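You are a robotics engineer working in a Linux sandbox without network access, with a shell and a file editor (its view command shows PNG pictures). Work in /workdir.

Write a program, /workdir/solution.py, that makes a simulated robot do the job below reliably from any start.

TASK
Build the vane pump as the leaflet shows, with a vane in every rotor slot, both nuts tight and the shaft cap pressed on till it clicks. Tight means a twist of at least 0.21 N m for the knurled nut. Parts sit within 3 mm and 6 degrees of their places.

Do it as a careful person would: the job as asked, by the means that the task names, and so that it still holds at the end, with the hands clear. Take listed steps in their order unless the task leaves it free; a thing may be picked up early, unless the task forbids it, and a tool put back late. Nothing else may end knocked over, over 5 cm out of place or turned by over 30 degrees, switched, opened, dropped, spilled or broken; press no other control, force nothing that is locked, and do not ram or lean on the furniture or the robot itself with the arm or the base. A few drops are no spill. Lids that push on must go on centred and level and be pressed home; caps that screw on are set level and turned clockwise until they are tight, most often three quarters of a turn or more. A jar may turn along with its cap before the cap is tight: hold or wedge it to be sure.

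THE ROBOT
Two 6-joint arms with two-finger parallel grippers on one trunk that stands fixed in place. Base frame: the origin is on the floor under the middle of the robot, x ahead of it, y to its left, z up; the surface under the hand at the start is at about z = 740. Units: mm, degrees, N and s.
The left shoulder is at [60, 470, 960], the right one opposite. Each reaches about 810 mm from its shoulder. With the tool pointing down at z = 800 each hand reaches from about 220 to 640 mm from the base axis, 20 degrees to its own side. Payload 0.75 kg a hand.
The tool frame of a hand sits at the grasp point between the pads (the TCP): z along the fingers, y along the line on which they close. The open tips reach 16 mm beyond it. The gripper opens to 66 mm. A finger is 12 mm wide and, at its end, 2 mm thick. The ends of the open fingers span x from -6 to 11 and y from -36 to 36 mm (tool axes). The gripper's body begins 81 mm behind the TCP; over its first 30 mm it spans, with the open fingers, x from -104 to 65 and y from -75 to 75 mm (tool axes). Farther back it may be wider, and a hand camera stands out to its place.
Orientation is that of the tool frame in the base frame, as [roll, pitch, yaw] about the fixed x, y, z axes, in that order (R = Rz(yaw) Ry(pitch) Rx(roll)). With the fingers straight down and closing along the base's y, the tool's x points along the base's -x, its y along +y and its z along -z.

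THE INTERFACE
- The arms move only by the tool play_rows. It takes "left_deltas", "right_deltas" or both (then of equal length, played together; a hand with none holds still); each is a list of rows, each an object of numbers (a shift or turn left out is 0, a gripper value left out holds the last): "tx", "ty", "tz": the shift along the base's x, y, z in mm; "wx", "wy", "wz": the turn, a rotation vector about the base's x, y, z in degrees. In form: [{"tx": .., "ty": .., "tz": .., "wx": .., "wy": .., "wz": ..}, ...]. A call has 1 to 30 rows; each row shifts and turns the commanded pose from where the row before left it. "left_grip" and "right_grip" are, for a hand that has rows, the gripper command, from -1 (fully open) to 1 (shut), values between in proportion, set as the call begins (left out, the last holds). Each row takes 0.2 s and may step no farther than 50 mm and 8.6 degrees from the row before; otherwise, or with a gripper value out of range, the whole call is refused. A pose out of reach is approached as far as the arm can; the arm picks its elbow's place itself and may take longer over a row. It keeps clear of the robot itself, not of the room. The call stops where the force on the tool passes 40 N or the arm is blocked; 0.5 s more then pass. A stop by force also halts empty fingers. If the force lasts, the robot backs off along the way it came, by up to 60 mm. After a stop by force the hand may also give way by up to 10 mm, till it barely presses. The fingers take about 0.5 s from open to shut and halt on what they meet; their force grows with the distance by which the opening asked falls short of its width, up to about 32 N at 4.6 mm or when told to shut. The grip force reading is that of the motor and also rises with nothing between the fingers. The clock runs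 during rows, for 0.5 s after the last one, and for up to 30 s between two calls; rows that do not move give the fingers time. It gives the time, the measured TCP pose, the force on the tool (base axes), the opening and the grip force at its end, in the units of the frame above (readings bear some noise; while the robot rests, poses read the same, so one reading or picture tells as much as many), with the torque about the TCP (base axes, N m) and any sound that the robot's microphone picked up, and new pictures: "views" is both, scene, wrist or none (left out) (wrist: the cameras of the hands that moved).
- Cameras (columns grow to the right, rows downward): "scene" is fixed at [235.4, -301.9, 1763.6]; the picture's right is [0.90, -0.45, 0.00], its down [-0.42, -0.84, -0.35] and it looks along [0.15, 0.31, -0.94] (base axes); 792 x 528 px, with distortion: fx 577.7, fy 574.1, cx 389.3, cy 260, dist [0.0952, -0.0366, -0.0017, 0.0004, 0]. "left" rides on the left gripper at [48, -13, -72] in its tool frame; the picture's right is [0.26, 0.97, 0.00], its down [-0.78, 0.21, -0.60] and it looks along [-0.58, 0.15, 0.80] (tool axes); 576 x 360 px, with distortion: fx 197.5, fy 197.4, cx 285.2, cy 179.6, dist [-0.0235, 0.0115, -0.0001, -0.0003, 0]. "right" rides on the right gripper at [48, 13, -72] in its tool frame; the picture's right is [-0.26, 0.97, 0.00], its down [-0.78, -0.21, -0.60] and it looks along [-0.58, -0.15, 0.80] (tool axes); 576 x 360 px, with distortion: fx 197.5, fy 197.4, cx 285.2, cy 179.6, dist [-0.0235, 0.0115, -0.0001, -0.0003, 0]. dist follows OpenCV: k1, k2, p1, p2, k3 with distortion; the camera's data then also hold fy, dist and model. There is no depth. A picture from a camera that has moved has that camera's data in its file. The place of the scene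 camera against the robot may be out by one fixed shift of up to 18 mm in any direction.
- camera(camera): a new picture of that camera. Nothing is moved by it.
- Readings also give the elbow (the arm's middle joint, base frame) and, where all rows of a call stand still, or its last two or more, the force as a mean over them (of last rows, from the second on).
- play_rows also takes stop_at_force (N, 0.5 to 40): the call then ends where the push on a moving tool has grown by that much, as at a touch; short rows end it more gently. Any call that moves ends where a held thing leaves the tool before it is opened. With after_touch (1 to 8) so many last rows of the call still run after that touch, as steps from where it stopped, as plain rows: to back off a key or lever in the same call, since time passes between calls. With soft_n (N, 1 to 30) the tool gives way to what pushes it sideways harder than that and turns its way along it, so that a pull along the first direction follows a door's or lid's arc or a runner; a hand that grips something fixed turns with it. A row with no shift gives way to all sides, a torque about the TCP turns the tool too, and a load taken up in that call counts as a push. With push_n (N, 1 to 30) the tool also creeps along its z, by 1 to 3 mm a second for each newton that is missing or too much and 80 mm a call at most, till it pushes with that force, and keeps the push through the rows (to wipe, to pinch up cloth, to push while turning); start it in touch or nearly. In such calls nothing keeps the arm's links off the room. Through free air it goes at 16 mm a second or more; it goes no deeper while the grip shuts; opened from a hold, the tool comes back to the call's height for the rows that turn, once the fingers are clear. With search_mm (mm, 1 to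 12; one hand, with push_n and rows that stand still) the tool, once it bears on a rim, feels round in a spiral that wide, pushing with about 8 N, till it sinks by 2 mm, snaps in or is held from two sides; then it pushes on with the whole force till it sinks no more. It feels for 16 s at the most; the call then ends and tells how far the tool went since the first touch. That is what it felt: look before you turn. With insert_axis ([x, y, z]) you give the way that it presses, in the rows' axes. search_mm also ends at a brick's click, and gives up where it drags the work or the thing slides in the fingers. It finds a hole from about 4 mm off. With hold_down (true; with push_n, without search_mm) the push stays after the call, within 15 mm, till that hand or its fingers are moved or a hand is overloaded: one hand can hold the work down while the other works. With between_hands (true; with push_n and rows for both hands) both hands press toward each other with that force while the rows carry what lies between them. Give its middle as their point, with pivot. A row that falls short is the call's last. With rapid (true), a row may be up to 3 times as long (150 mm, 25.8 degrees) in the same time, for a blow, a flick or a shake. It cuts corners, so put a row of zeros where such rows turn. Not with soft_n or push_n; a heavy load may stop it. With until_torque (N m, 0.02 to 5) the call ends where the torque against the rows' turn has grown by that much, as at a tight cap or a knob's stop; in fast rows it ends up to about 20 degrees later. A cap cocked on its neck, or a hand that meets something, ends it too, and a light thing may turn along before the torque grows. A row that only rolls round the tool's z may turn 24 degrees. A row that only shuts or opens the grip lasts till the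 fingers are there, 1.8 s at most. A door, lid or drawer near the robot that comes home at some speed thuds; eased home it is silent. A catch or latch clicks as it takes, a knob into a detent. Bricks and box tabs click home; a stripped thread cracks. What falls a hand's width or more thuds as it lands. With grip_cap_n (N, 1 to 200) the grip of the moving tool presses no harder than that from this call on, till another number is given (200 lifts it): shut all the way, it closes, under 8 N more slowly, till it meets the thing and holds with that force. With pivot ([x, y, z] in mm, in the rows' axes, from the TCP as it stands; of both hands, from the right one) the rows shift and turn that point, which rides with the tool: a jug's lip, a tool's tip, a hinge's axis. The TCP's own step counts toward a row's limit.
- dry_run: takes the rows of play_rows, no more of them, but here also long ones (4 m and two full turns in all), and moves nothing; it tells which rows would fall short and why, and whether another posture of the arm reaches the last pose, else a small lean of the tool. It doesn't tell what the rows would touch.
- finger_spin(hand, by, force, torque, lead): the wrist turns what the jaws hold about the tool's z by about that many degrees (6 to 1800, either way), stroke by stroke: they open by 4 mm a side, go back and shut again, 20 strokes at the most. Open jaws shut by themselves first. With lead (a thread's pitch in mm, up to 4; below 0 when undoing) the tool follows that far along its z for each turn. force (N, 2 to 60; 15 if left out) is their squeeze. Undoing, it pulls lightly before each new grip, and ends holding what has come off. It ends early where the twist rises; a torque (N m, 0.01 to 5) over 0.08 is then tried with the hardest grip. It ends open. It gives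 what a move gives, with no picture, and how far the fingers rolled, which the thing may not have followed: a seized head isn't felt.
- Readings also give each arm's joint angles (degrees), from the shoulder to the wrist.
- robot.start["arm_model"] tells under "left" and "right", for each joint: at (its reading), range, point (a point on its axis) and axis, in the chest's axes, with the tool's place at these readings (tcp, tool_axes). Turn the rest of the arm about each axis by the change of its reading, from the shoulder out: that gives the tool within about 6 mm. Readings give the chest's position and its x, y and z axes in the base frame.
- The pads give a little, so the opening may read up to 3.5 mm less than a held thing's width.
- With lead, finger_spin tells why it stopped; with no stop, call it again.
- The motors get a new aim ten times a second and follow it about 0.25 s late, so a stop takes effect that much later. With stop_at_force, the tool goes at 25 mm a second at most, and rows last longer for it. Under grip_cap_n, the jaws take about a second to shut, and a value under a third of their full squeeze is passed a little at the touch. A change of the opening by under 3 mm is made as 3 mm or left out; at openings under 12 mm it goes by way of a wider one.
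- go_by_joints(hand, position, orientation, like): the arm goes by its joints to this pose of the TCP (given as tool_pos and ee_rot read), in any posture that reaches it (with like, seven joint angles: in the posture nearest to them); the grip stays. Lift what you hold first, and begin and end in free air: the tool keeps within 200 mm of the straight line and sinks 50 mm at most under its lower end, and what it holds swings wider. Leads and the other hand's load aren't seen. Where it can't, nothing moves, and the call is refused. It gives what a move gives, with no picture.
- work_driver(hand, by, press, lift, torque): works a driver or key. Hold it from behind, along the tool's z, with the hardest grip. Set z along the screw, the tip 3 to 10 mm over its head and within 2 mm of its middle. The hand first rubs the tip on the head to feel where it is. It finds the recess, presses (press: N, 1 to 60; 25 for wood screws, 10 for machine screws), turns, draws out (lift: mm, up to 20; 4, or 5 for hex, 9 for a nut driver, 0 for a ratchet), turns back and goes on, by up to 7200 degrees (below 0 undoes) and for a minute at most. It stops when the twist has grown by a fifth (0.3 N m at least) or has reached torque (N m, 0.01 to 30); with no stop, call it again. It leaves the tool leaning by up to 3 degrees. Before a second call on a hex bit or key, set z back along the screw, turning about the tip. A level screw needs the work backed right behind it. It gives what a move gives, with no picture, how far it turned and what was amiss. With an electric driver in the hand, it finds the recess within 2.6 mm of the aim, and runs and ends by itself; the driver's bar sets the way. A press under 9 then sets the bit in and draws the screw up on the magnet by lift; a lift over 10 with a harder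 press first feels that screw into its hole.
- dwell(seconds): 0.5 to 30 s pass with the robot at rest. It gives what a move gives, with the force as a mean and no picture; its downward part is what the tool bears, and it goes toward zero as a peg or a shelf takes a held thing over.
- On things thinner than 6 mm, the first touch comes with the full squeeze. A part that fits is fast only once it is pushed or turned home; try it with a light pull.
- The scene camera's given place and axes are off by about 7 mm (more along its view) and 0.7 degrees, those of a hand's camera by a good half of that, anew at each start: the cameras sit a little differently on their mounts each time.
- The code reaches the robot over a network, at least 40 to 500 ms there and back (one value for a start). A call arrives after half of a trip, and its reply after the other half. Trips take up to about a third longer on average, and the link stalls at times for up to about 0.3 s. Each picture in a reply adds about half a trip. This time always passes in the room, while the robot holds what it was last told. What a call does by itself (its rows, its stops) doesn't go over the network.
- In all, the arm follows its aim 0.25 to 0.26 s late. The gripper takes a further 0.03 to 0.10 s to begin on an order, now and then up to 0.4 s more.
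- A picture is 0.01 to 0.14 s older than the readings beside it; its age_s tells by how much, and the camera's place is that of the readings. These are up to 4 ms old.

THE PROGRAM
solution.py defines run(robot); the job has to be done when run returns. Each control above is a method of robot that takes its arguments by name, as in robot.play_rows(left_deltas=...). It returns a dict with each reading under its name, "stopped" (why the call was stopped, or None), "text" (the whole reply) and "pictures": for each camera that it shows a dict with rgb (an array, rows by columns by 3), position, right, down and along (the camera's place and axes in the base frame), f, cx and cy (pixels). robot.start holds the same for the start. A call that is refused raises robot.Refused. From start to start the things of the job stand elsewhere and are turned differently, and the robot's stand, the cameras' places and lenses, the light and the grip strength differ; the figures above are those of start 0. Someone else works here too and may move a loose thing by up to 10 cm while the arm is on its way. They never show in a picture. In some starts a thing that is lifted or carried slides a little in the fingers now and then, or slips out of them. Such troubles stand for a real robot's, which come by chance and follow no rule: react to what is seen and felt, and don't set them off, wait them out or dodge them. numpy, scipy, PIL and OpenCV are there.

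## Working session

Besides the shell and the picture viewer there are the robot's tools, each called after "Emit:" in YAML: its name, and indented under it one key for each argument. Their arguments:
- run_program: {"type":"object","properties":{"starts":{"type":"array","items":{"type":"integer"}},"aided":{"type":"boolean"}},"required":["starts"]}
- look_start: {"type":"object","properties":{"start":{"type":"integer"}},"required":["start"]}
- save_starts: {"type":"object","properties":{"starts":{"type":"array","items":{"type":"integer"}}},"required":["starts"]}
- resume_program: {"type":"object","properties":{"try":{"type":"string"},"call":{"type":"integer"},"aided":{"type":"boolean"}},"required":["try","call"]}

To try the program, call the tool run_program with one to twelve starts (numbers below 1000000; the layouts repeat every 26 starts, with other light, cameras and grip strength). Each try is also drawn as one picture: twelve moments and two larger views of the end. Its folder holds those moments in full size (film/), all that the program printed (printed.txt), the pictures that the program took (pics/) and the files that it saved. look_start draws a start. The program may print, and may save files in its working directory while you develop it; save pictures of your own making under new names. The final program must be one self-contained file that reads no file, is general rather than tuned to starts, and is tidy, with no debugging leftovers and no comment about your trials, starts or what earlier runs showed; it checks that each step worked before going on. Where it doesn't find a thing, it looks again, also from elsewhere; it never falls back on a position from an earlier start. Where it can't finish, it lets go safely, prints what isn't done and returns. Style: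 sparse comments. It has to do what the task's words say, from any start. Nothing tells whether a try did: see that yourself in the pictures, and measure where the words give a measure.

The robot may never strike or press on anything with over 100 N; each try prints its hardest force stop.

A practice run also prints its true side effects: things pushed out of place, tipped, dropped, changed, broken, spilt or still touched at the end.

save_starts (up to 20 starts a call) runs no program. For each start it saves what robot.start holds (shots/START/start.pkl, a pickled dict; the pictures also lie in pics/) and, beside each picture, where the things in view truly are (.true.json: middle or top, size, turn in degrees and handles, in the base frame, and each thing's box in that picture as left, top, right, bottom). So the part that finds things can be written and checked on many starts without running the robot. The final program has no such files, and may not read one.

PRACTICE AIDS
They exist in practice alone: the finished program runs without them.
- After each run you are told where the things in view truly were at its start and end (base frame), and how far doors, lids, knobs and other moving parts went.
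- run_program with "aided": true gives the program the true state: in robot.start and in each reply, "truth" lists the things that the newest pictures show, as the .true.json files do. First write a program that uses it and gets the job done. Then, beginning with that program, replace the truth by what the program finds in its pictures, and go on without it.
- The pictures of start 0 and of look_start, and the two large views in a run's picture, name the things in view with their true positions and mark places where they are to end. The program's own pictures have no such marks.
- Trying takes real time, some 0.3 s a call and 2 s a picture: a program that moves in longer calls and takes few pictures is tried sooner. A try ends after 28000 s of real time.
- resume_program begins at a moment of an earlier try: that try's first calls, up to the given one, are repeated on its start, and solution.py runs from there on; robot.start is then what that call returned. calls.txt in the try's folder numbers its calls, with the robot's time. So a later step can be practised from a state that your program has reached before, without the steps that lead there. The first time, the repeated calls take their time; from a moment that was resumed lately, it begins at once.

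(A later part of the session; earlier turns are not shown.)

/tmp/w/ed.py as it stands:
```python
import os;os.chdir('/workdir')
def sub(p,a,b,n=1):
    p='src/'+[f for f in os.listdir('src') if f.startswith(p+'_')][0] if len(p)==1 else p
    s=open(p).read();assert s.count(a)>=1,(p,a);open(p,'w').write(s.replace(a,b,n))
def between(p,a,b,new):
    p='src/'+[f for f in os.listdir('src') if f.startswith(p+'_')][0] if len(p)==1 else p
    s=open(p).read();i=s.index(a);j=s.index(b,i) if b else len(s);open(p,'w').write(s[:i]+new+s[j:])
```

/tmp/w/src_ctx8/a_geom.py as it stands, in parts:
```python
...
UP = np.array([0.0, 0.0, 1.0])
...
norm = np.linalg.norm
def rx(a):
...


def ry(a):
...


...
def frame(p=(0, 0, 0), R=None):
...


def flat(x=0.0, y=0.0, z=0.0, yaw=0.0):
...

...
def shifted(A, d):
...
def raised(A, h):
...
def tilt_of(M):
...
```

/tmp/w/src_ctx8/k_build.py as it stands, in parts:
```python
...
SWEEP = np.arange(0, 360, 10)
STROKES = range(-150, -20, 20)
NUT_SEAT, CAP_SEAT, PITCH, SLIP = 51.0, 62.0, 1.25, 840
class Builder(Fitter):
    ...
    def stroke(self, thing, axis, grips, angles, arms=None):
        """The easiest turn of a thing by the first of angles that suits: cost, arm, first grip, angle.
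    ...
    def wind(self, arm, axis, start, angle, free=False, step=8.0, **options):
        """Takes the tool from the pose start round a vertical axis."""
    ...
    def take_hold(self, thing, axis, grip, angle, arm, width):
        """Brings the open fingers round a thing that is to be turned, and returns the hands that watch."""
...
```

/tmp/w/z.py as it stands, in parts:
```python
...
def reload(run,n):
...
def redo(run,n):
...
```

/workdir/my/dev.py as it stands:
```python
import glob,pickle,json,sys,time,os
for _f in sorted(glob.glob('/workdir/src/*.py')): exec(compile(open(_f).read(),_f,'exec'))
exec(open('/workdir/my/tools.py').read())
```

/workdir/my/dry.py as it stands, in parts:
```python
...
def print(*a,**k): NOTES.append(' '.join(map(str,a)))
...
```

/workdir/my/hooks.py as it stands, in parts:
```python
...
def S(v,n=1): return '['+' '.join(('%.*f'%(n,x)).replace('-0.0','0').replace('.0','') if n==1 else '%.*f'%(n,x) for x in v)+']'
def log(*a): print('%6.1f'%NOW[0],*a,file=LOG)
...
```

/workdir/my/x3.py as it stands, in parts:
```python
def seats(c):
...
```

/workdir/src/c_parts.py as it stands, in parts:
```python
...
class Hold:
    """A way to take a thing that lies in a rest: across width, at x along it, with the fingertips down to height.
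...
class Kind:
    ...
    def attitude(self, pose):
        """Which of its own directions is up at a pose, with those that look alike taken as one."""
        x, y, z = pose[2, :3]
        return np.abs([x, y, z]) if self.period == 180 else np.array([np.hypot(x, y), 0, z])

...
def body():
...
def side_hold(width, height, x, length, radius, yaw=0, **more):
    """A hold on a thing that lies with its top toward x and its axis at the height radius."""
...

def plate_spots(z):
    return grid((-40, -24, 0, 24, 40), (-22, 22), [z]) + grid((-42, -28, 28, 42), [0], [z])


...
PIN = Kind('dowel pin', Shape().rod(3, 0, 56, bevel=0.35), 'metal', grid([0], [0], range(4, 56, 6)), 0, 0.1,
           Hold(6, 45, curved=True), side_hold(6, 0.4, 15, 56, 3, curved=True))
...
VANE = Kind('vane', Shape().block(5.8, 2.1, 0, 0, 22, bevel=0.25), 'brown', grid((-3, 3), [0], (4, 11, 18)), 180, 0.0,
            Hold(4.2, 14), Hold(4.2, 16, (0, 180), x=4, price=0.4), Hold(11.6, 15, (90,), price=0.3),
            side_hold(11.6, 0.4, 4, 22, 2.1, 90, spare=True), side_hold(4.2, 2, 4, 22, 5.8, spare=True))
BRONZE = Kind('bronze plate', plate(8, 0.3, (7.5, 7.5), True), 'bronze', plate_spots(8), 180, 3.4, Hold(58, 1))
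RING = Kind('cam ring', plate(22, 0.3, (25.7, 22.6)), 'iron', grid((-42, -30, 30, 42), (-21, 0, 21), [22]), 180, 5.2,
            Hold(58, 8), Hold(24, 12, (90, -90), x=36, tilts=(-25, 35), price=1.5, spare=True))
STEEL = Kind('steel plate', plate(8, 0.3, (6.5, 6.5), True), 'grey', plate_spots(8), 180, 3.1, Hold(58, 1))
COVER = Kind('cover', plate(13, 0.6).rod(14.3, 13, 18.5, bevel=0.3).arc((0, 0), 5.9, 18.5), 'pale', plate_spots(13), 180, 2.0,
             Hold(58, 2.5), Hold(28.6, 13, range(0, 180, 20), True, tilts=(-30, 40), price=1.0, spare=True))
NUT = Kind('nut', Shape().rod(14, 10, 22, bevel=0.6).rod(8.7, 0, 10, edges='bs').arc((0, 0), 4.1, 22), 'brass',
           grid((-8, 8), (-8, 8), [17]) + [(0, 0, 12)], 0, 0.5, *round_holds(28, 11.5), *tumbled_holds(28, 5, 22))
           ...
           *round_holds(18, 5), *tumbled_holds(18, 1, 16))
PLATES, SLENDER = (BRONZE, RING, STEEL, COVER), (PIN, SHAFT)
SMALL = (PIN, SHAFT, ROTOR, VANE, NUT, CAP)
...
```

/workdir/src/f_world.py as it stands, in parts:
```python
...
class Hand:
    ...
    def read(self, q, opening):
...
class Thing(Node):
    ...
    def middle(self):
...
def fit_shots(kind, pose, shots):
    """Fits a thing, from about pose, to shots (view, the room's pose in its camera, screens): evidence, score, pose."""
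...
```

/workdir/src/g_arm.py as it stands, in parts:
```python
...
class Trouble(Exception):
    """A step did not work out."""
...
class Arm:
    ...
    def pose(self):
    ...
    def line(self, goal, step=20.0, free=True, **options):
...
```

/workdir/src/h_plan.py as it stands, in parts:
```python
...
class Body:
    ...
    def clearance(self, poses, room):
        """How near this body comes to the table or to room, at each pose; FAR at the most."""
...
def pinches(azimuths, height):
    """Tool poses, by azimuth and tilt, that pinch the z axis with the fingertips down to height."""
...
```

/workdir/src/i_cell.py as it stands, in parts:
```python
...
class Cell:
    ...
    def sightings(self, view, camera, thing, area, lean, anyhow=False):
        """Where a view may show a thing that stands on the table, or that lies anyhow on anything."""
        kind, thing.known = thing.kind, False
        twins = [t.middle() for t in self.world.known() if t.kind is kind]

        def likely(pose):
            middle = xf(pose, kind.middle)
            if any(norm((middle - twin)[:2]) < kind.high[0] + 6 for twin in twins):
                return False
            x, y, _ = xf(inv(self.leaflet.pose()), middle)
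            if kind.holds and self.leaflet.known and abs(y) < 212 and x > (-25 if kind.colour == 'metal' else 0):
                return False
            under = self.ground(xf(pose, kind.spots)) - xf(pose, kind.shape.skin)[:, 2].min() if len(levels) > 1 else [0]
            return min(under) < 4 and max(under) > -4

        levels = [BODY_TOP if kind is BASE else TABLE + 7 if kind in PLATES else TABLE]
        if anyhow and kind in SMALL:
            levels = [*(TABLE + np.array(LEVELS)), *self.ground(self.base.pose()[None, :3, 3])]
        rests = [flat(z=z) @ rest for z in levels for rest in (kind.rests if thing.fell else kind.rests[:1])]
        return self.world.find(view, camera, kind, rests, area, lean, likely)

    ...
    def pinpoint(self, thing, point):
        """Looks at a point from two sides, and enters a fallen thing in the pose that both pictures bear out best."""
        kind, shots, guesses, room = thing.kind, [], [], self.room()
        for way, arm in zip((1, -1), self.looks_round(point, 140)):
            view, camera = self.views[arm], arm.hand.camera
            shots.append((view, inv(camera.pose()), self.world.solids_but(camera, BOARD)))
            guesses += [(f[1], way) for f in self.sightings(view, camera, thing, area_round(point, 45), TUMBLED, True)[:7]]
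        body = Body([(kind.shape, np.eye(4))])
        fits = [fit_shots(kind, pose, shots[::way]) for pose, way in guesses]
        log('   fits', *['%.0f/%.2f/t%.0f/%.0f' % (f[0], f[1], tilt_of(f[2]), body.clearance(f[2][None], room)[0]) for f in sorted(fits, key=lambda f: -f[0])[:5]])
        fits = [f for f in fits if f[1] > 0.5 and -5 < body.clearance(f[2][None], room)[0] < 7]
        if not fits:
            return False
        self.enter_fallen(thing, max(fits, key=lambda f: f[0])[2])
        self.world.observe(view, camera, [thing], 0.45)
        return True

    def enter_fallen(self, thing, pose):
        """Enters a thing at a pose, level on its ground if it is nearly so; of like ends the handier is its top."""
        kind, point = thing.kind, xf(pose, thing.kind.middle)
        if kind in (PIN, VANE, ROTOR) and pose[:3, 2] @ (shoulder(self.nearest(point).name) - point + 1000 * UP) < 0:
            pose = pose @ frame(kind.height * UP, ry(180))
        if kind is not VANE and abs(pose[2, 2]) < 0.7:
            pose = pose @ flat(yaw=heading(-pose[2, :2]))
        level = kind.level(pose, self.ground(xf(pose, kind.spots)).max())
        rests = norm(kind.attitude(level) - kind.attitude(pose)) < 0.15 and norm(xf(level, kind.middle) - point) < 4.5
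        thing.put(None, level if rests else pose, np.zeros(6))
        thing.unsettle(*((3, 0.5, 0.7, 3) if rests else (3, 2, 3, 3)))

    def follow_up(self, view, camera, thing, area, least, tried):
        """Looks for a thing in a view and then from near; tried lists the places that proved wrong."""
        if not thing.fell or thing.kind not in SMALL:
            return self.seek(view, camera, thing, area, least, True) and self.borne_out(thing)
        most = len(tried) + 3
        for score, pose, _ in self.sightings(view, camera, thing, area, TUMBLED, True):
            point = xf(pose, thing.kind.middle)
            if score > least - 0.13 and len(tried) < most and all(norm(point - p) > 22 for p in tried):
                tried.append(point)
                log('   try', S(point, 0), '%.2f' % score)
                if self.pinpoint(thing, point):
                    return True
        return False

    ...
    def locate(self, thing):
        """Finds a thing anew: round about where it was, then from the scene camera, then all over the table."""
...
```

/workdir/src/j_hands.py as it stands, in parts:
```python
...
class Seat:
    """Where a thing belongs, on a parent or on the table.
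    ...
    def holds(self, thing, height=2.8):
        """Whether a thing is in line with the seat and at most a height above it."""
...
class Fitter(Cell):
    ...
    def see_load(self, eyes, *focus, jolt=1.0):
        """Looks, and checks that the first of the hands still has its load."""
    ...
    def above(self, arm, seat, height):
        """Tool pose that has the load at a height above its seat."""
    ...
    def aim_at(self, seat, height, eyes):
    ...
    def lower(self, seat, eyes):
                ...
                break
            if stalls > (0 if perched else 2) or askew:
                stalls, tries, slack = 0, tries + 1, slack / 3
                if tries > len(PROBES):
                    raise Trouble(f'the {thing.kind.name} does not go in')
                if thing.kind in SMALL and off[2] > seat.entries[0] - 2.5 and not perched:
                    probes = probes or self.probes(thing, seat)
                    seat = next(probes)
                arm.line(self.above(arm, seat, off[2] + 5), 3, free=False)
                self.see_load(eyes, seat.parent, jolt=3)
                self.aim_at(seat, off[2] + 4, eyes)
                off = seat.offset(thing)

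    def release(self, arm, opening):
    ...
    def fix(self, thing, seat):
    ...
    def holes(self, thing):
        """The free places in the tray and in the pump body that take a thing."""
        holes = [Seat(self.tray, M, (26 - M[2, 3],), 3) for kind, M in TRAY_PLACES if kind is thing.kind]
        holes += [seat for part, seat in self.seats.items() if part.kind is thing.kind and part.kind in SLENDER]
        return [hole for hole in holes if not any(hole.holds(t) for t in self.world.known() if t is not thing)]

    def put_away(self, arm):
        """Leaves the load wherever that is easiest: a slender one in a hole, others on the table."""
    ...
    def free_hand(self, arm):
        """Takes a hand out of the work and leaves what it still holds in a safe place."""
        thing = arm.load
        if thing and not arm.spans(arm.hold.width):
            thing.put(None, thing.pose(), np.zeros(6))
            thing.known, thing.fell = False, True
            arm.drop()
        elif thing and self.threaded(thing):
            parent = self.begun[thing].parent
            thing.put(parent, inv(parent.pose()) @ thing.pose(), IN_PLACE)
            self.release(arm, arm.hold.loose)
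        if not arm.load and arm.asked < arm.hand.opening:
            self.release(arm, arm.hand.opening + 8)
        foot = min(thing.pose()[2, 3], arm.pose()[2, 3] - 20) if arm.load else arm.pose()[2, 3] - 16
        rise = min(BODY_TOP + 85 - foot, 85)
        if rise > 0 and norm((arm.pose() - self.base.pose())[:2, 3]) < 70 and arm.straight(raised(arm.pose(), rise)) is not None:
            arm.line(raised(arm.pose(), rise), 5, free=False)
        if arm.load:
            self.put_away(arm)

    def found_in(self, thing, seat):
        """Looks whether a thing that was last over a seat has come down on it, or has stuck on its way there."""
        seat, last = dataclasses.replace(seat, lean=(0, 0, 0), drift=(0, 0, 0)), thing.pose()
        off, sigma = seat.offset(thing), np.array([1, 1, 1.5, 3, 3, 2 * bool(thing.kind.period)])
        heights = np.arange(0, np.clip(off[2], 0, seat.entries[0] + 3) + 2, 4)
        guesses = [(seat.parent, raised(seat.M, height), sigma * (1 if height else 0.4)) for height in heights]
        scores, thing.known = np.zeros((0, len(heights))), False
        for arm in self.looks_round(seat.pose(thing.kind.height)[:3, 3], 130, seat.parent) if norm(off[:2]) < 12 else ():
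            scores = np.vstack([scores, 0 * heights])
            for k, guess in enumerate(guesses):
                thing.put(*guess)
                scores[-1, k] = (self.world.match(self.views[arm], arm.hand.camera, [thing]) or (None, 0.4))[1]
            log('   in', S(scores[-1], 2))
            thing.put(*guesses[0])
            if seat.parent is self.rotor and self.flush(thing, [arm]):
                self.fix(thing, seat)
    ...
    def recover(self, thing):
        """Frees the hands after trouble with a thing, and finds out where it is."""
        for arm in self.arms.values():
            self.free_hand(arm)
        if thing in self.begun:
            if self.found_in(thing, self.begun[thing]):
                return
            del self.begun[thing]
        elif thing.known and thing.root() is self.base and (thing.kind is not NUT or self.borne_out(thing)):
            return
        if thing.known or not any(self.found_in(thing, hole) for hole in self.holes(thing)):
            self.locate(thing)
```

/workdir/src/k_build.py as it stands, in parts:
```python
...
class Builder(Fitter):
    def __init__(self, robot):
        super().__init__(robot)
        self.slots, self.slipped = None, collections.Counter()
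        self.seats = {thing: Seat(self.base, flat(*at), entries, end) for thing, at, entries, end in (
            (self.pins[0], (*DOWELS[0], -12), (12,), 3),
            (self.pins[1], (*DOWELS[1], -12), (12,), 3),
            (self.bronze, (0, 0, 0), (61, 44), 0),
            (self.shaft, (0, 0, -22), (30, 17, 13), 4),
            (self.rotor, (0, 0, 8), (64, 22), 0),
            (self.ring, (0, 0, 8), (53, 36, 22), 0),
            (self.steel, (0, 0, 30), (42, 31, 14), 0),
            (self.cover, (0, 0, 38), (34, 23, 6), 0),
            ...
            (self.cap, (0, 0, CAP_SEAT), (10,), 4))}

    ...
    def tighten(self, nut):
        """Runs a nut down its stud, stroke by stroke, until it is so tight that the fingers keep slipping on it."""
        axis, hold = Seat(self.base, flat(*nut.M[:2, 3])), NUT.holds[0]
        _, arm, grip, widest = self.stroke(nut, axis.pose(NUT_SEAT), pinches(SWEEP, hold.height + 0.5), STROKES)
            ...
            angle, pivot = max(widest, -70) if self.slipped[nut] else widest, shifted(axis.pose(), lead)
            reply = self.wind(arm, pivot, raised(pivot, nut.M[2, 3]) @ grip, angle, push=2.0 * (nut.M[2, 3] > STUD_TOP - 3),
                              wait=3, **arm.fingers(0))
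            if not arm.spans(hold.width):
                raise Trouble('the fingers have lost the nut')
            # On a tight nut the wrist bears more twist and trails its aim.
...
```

View /workdir/my/a.png

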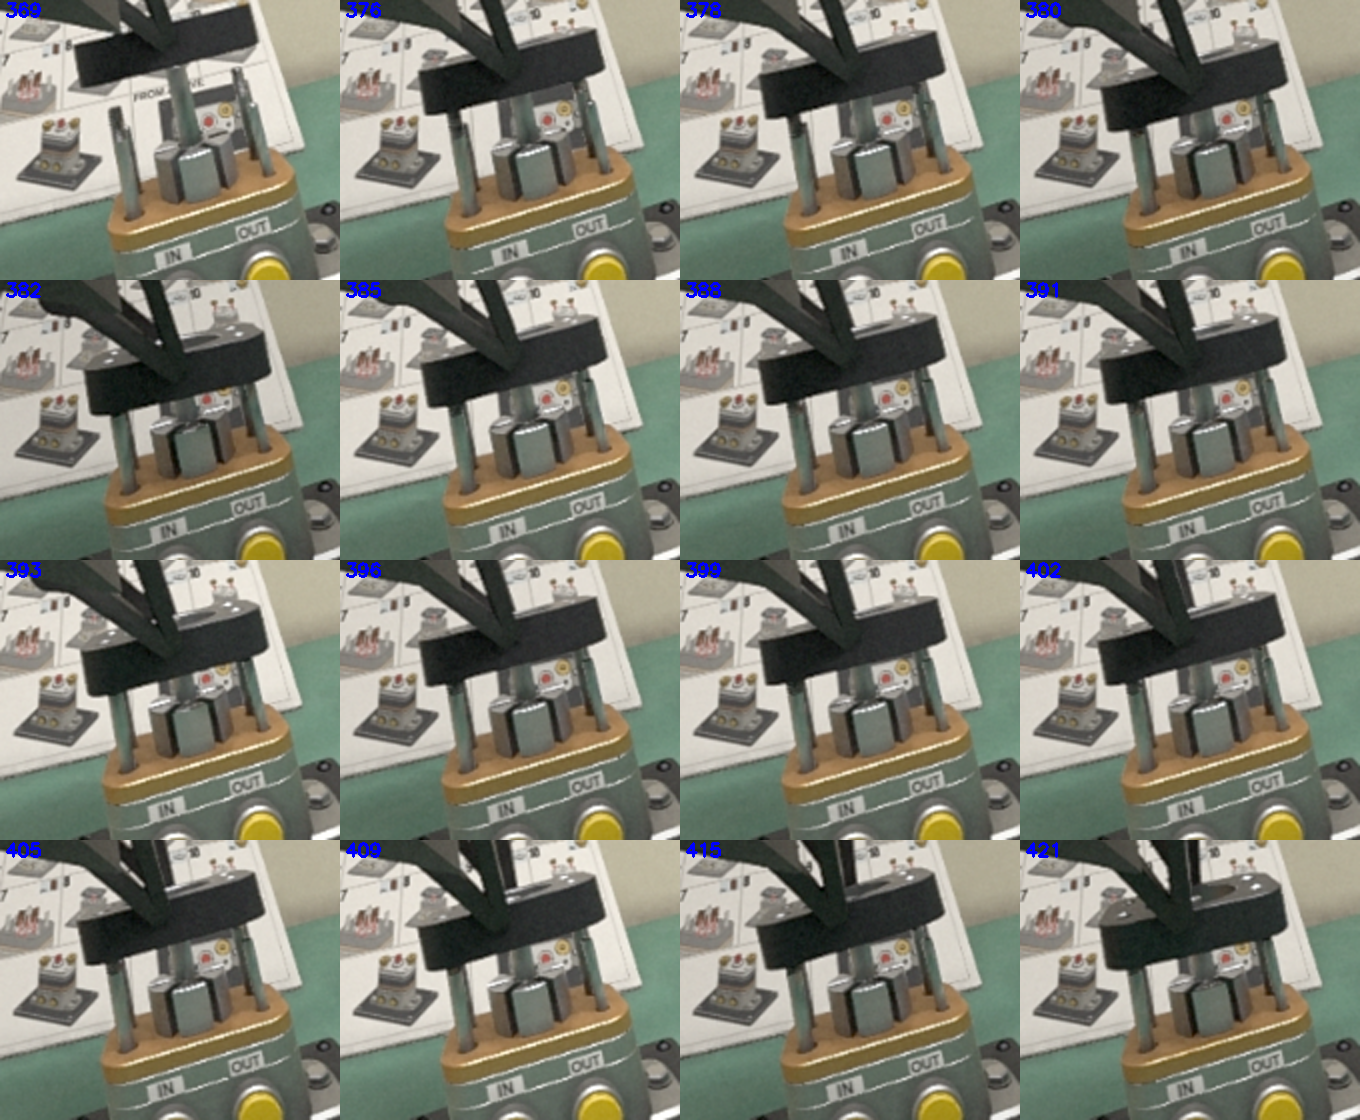

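```bash
cd /workdir && cp -r src /tmp/w/src_045 && python - <<'E'
exec(open('/tmp/w/ed.py').read())
# nuts
sub('k',"self.slots, self.slipped = None, collections.Counter()","self.slots, self.slipped, self.rolled = None, collections.Counter(), collections.Counter()")
between('k',"        axis, hold = Seat(self.base, flat(*nut.M[:2, 3])), NUT.holds[0]","            reply = self.wind(",'''        axis, hold, firm = Seat(self.base, flat(*nut.M[:2, 3])), NUT.holds[0], -60 / (1 + self.rolled[nut])
        _, arm, grip, widest = self.stroke(nut, axis.pose(NUT_SEAT), pinches(SWEEP, hold.height + 0.5),
                                           [firm] if self.rolled[nut] else STROKES)
        if not arm:
            raise Trouble('no hand can turn the nut')
        log('stroke', arm.name, widest)
        eyes = self.take_hold(nut, axis, raised(grip, nut.M[2, 3]), widest, arm, hold.width)
        easy, lead = [0.5] * 3, np.zeros(3)
        for k in range(int(3500 / -widest + SLIP / -firm) + 8):
            snug, pivot = self.slipped[nut] > 0 or nut.M[2, 3] < NUT_SEAT + 1, shifted(axis.pose(), lead)
            angle = max(widest, firm) if snug else widest
''')
sub('k',"""                raise Trouble('the fingers have lost the nut')""","""                self.rolled[nut] += snug
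                raise Trouble('the fingers have rolled off the nut')""")
# wedges, seat check
sub('j',"""                arm.line(self.above(arm, seat, off[2] + 5), 3, free=False)
                self.see_load(eyes, seat.parent, jolt=3)
                self.aim_at(seat, off[2] + 4, eyes)""","""                back = min(off[2] + 5 + 4 * askew * (tries - 1), max(off[2], seat.entries[0]) + 5)
                arm.line(self.above(arm, seat, back), 3, free=False)
                self.see_load(eyes, seat.parent, jolt=3)
                self.aim_at(seat, back - 1, eyes)""")
sub('j',"""        if not arm.load and arm.asked < arm.hand.opening:
            self.release(arm, arm.hand.opening + 8)""","""        if not arm.load and arm.asked <= arm.hand.opening + 0.5:
            self.release(arm, arm.hand.opening + 8)""") if 0 else None
sub('j',"""        if arm.load:
            self.put_away(arm)
""","""        if arm.load:
            self.put_away(arm)
        elif arm.hand.opening < 10:
            arm.grip(30)
""")
sub('j',"""        heights = np.arange(0, np.clip(off[2], 0, seat.entries[0] + 3) + 2, 4)""","""        heights = np.arange(0, np.clip(off[2], 0, seat.entries[0] + 3) + 2, 4)
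        near = norm(off[:2]) < (12 if thing.kind in (PIN, VANE) else 45)""")
sub('j',"seat.parent) if norm(off[:2]) < 12 else ():","seat.parent) if near else ():")
sub('j',"""        if thing.known or not any(self.found_in(thing, hole) for hole in self.holes(thing)):
            self.locate(thing)""","""        if thing.known or not any(self.found_in(thing, hole) for hole in self.holes(thing)):
            self.locate(thing)
        if not thing.parent and thing in self.seats and self.seats[thing].holds(thing):
            self.fix(thing, self.seats[thing])""")
sub('j',"        holes += [seat for part, seat in self.seats.items() if part.kind is thing.kind and part.kind in SLENDER]\n",
"        holes += [seat for part, seat in self.seats.items() if part is thing or part.kind is thing.kind is PIN]\n")
# tumbled plates
sub('c',"return np.abs([x, y, z]) if self.period == 180","return np.array([abs(x), abs(y), z]) if self.period == 180")
sub('c','''def plate_spots(z):''','''def plate_holds(low, height, boss=0.0):
    """Across the width of a plate that lies upright, stands on an end or lies upside down."""
    return (Hold(58, low), side_hold(58, 41.4, low + 6.6 - height / 2, height, 48, spare=True),
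            Hold(58, low + boss, spare=True, rest=frame(UP * height, ry(180))))


def plate_spots(z):''')
sub('c',"plate_spots(8), 180, 3.4, Hold(58, 1))","plate_spots(8), 180, 3.4, *plate_holds(1, 8))")
sub('c',"plate_spots(8), 180, 3.1, Hold(58, 1))","plate_spots(8), 180, 3.1, *plate_holds(1, 8))")
sub('c',"            Hold(58, 8), Hold(24","            *plate_holds(8, 22), Hold(24")
sub('c',"             Hold(58, 2.5), Hold(28.6","             *plate_holds(2.5, 18.5, 5.5), Hold(28.6")
sub('c',"PLATES, SLENDER =","RING.rests.append(frame((0, 11, 29), rx(90)))\nPLATES, SLENDER =")
sub('i',"        if anyhow and kind in SMALL:","        if anyhow and (kind in SMALL or thing.fell):")
sub('i',"        if not thing.fell or thing.kind not in SMALL:","        if not thing.fell or not thing.kind.holds:")
sub('i',"        if kind is not VANE and abs(pose[2, 2]) < 0.7:","        if kind.period != 180 and abs(pose[2, 2]) < 0.7:")
E
grep -n "fell" src/*.py | cut -c1-170; grep -n "holes(" src/*.py | cut -c1-150; grep -n "def tool" -A8 src/*.py
```

```text
src/f_world.py:93:        self.kind, self.known, self.seen, self.fell = kind, False, False, False
src/i_cell.py:145:        if anyhow and (kind in SMALL or thing.fell):
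src/i_cell.py:147:        rests = [flat(z=z) @ rest for z in levels for rest in (kind.rests if thing.fell else kind.rests[:1])]
src/i_cell.py:271:        if not thing.fell or not thing.kind.holds:
src/i_cell.py:304:        thing.fell = True
src/j_hands.py:398:        thing.fell = True
src/j_hands.py:451:            thing.known, thing.fell = False, True
src/j_hands.py:497:        thing.known, thing.fell = False, True
src/j_hands.py:419:    def holes(self, thing):
src/j_hands.py:435:        for hole in self.holes(thing) * slender:
src/j_hands.py:510:        if thing.known or not any(self.found_in(thing, hole) for hole in self.holes(thing)):
src/a_geom.py:115:def tool(p, azimuth, tilt):
src/a_geom.py-116-    """Tool pose whose fingers point down and, by tilt, toward azimuth."""
src/a_geom.py-117-    return frame(p, rz(azimuth) @ ry(-tilt) @ np.diag([-1.0, 1.0, -1.0]))
src/a_geom.py-118-
src/a_geom.py-119-
```

```bash
cd /workdir && python - <<'E'
exec(open('/tmp/w/ed.py').read())
sub('i',"        if anyhow and (kind in SMALL or thing.fell):","        if anyhow and (kind in SMALL or kind in PLATES and thing.fell):")
sub('i',"""        log('   fits',""","""        if fits and kind in PLATES:
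            fits.append(fit_shots(kind, max(fits, key=lambda f: f[0])[2] @ frame(UP * kind.spots[0, 2], ry(180)), shots))
        log('   fits',""")
sub('i',"        fits = [f for f in fits if f[1] > 0.5 and -5 < body.clearance(f[2][None], room)[0] < 7]","        sunk = -12 if kind in PLATES and norm((point - self.base.middle())[:2]) < 70 else -5\n        fits = [f for f in fits if f[1] > 0.5 and sunk < body.clearance(f[2][None], room)[0] < 7]")
E
cat > /tmp/w/pin.py <<'E'
exec(open('/tmp/w/z.py').read())
import sys
log=lambda *a:print(*a)
def test(run,name,looks):
    cs=[redo(run,n) for n in looks];c=cs[0][0];t=getattr(c,name);T=reload(run,looks[0])[3]
    TRUTH[0]=T;nme={'ring':'cam ring','steel':'steel port plate','bronze':'bronze wear plate','cover':'pump cover'}[name]
    tt=[x for n in looks for x in reload(run,n)[3] or [] if x['name']==nme]
    if not tt: print(run,name,'no truth');return
    point=np.array(tt[0]['centre'],float)+(6,-5,0)
    def lr(*a):
        for k,arms in cs:
            a=c.arms[arms[0].name];h=arms[0].hand
            a.hand.q,a.hand.offset,a.hand.play,a.hand.opening=h.q,h.offset,h.play,h.opening;c.views[a]=k.views[arms[0]];yield a
    c.looks_round=lr;t.known=False;t.fell=True
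    for a in c.arms.values(): a.load=None
    t0=time.time();ok=c.pinpoint(t,point)
    print(run,name,looks,ok,S(t.middle(),0),'t%d'%tilt_of(t.pose()),'TRUE',tt[0]['centre'],tt[0]['tilt'],'%.0fs'%(time.time()-t0),flush=True)
for a in sys.argv[1:]:
    r,n,l=a.split(':');test(r,n,[int(x) for x in l.split(',')])
E
for s in 208 210 213 215 219; do echo "# $s"; grep -h "TOSS\|FOUND\| look " runs/040_start$s/log.txt | awk '/TOSS/{n=$4; k=0; on=(n!="shaft"&&n!="rotor"&&n!="nut"); if(on) printf "%s:",n} / look /{if(on&&k<7){printf " %s",$3; k++}} /FOUND/{if(on&&k<7)printf " F"} /TOSS/{}END{print ""}' | sed 's/\([a-z]*:\)/\n\1/g' | tr '\n' ' '; echo; done
```

```text
# 208
 bronze: 10 11 F 12 13 14 15 16 cam: 274 275 F 276 277 278 279 280 steel: 304 305 306 307 308 309 310 cover: 324 325 326 F 327 328 329 330 
# 210
 bronze: 10 11 F 12 13 14 15 16 
# 213
 bronze: 16 17 F 18 19 20 21 22 cam: 117 118 F 119 120 121 122 123 steel: 145 146 F 147 148 149 150 151 cover: 179 180 181 182 183 184 185 
# 215
 bronze: 10 11 12 F 13 14 15 F 16 
# 219
 bronze: 10 11 F 12 13 14 15 16 cam: 97 98 99 F 100 101 102 103 steel: 255 256 F 257 258 259 260 261 
```

```bash
cd /workdir && (python /tmp/w/pin.py 045_start221:ring:109,110 045_start221:ring:108,109 040_start219:ring:98,99 040_start219:ring:99,100 040_start215:bronze:12,13 040_start215:bronze:11,15 040_start208:bronze:10,11 040_start208:ring:274,275 040_start208:steel:307,308 >/tmp/w/o1 2>&1 & python /tmp/w/pin.py 040_start208:cover:325,326 040_start210:bronze:10,11 040_start213:bronze:16,17 040_start213:ring:117,118 040_start213:steel:145,146 040_start213:cover:181,182 040_start219:bronze:10,11 040_start219:steel:255,256 > /tmp/w/o2 2>&1; wait; cat /tmp/w/o1 /tmp/w/o2 | cut -c1-150)
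```

```text
Traceback (most recent call last):
  File "/tmp/w/pin.py", line 19, in <module>
    r,n,l=a.split(':');test(r,n,[int(x) for x in l.split(',')])
                       ~~~~^^^^^^^^^^^^^^^^^^^^^^^^^^^^^^^^^^^^
  File "/tmp/w/pin.py", line 16, in test
    t0=time.time();ok=c.pinpoint(t,point)
                      ~~~~~~~~~~^^^^^^^^^
  File "/workdir/src/i_cell.py", line 246, in pinpoint
    guesses += [(f[1], way) for f in self.sightings(view, camera, thing, area_round(point, 45), TUMBLED, True)[:7]]
                                     ~~~~~~~~~~~~~~^^^^^^^^^^^^^^^^^^^^^^^^^^^^^^^^^^^^^^^^^^^^^^^^^^^^^^^^^^^
  File "/workdir/src/i_cell.py", line 148, in sightings
    return self.world.find(view, camera, kind, rests, area, lean, likely)
           ~~~~~~~~~~~~~~~^^^^^^^^^^^^^^^^^^^^^^^^^^^^^^^^^^^^^^^^^^^^^^^
  File "/workdir/src/f_world.py", line 289, in find
    places = [(value, pose) for value, pose in self.candidates(view, camera, kind, rest, area, count) if likely(pose)]
                                               ~~~~~~~~~~~~~~~^^^^^^^^^^^^^^^^^^^^^^^^^^^^^^^^^^^^^^^
  File "/workdir/src/f_world.py", line 271, in candidates
    np.add.at(kernel, (v, u), weight / len(P))
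                              ~~~~~~~^~~~~~~~
ZeroDivisionError: division by zero
Traceback (most recent call last):
  File "/tmp/w/pin.py", line 19, in <module>
    r,n,l=a.split(':');test(r,n,[int(x) for x in l.split(',')])
                       ~~~~^^^^^^^^^^^^^^^^^^^^^^^^^^^^^^^^^^^^
  File "/tmp/w/pin.py", line 5, in test
    cs=[redo(run,n) for n in looks];c=cs[0][0];t=getattr(c,name);T=reload(run,looks[0])[3]
        ~~~~^^^^^^^
  File "<string>", line 10, in redo
  File "/workdir/src/i_cell.py", line 55, in look
    self.views[arm] = View(picture, self.gains[arm.name])
                                    ^^^^^^^^^^
AttributeError: 'Builder' object has no attribute 'gains'. Did you mean: 'pins'?
```

```bash
cd /workdir; ls src; wc -l src/*; cat my/build.sh; cat /tmp/w/ed.py; cat /tmp/w/z.py; cat /tmp/w/pin.py; df -h . | tail -1
```

```text
a_geom.py
b_shape.py
c_parts.py
d_view.py
e_kin.py
f_world.py
g_arm.py
h_plan.py
i_cell.py
j_hands.py
k_build.py
   119 src/a_geom.py
   126 src/b_shape.py
   222 src/c_parts.py
   199 src/d_view.py
    79 src/e_kin.py
   360 src/f_world.py
   214 src/g_arm.py
   199 src/h_plan.py
   335 src/i_cell.py
   513 src/j_hands.py
   271 src/k_build.py
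  2637 total
#!/bin/bash
# build.sh [experiment file]: dev build with hooks; no argument: the clean program
cd /workdir
if [ -z "$1" ]; then cat src/*.py | grep -v '^ *log(' > solution.py; else cat src/*.py my/hooks.py "$1" > solution.py; fi
python -c "import ast;ast.parse(open('/workdir/solution.py').read())"
import os;os.chdir('/workdir')
def sub(p,a,b,n=1):
    p='src/'+[f for f in os.listdir('src') if f.startswith(p+'_')][0] if len(p)==1 else p
    s=open(p).read();assert s.count(a)>=1,(p,a);open(p,'w').write(s.replace(a,b,n))
def between(p,a,b,new):
    p='src/'+[f for f in os.listdir('src') if f.startswith(p+'_')][0] if len(p)==1 else p
    s=open(p).read();i=s.index(a);j=s.index(b,i) if b else len(s);open(p,'w').write(s[:i]+new+s[j:])
exec(open('/workdir/my/dev.py').read())
exec(open('/workdir/my/hooks.py').read())
def reload(run,n):
    st,pics,T,focus=pickle.load(open(f'/workdir/runs/{run}/st/{n:03d}.pkl','rb'));c=loads(st);P={}
    for h,(p,q,o) in pics.items():
        P[c.arms[h]]={**p,'rgb':cv2.imdecode(p['rgb'],1)};c.arms[h].hand.read(q,o)
    c.snap=lambda *a:P
    return c,list(P),[c.world.things[i] for i in focus],T
def redo(run,n):
    c,arms,focus,T=reload(run,n);_look(c,arms,*focus);return c,arms
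def zoom(c,a,things,size=640,**k):
    v=c.views[a];S_=c.world.sights(v,a.hand.camera,things)
    return overlay(v,[si.project(c.world.relative(a.hand.camera,t)[0])[0] for t,si in S_.items()],size=size,dot=4,gamma=.65,**k)
exec(open('/tmp/w/z.py').read())
import sys
log=lambda *a:print(*a)
def test(run,name,looks):
    cs=[redo(run,n) for n in looks];c=cs[0][0];t=getattr(c,name);T=reload(run,looks[0])[3]
    TRUTH[0]=T;nme={'ring':'cam ring','steel':'steel port plate','bronze':'bronze wear plate','cover':'pump cover'}[name]
    tt=[x for n in looks for x in reload(run,n)[3] or [] if x['name']==nme]
    if not tt: print(run,name,'no truth');return
    point=np.array(tt[0]['centre'],float)+(6,-5,0)
    def lr(*a):
        for k,arms in cs:
            a=c.arms[arms[0].name];h=arms[0].hand
            a.hand.q,a.hand.offset,a.hand.play,a.hand.opening=h.q,h.offset,h.play,h.opening;c.views[a]=k.views[arms[0]];yield a
    c.looks_round=lr;t.known=False;t.fell=True
    for a in c.arms.values(): a.load=None
    t0=time.time();ok=c.pinpoint(t,point)
    print(run,name,looks,ok,S(t.middle(),0),'t%d'%tilt_of(t.pose()),'TRUE',tt[0]['centre'],tt[0]['tilt'],'%.0fs'%(time.time()-t0),flush=True)
for a in sys.argv[1:]:
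    r,n,l=a.split(':');test(r,n,[int(x) for x in l.split(',')])
/dev/vda        252G   19G   63G  23% /
```

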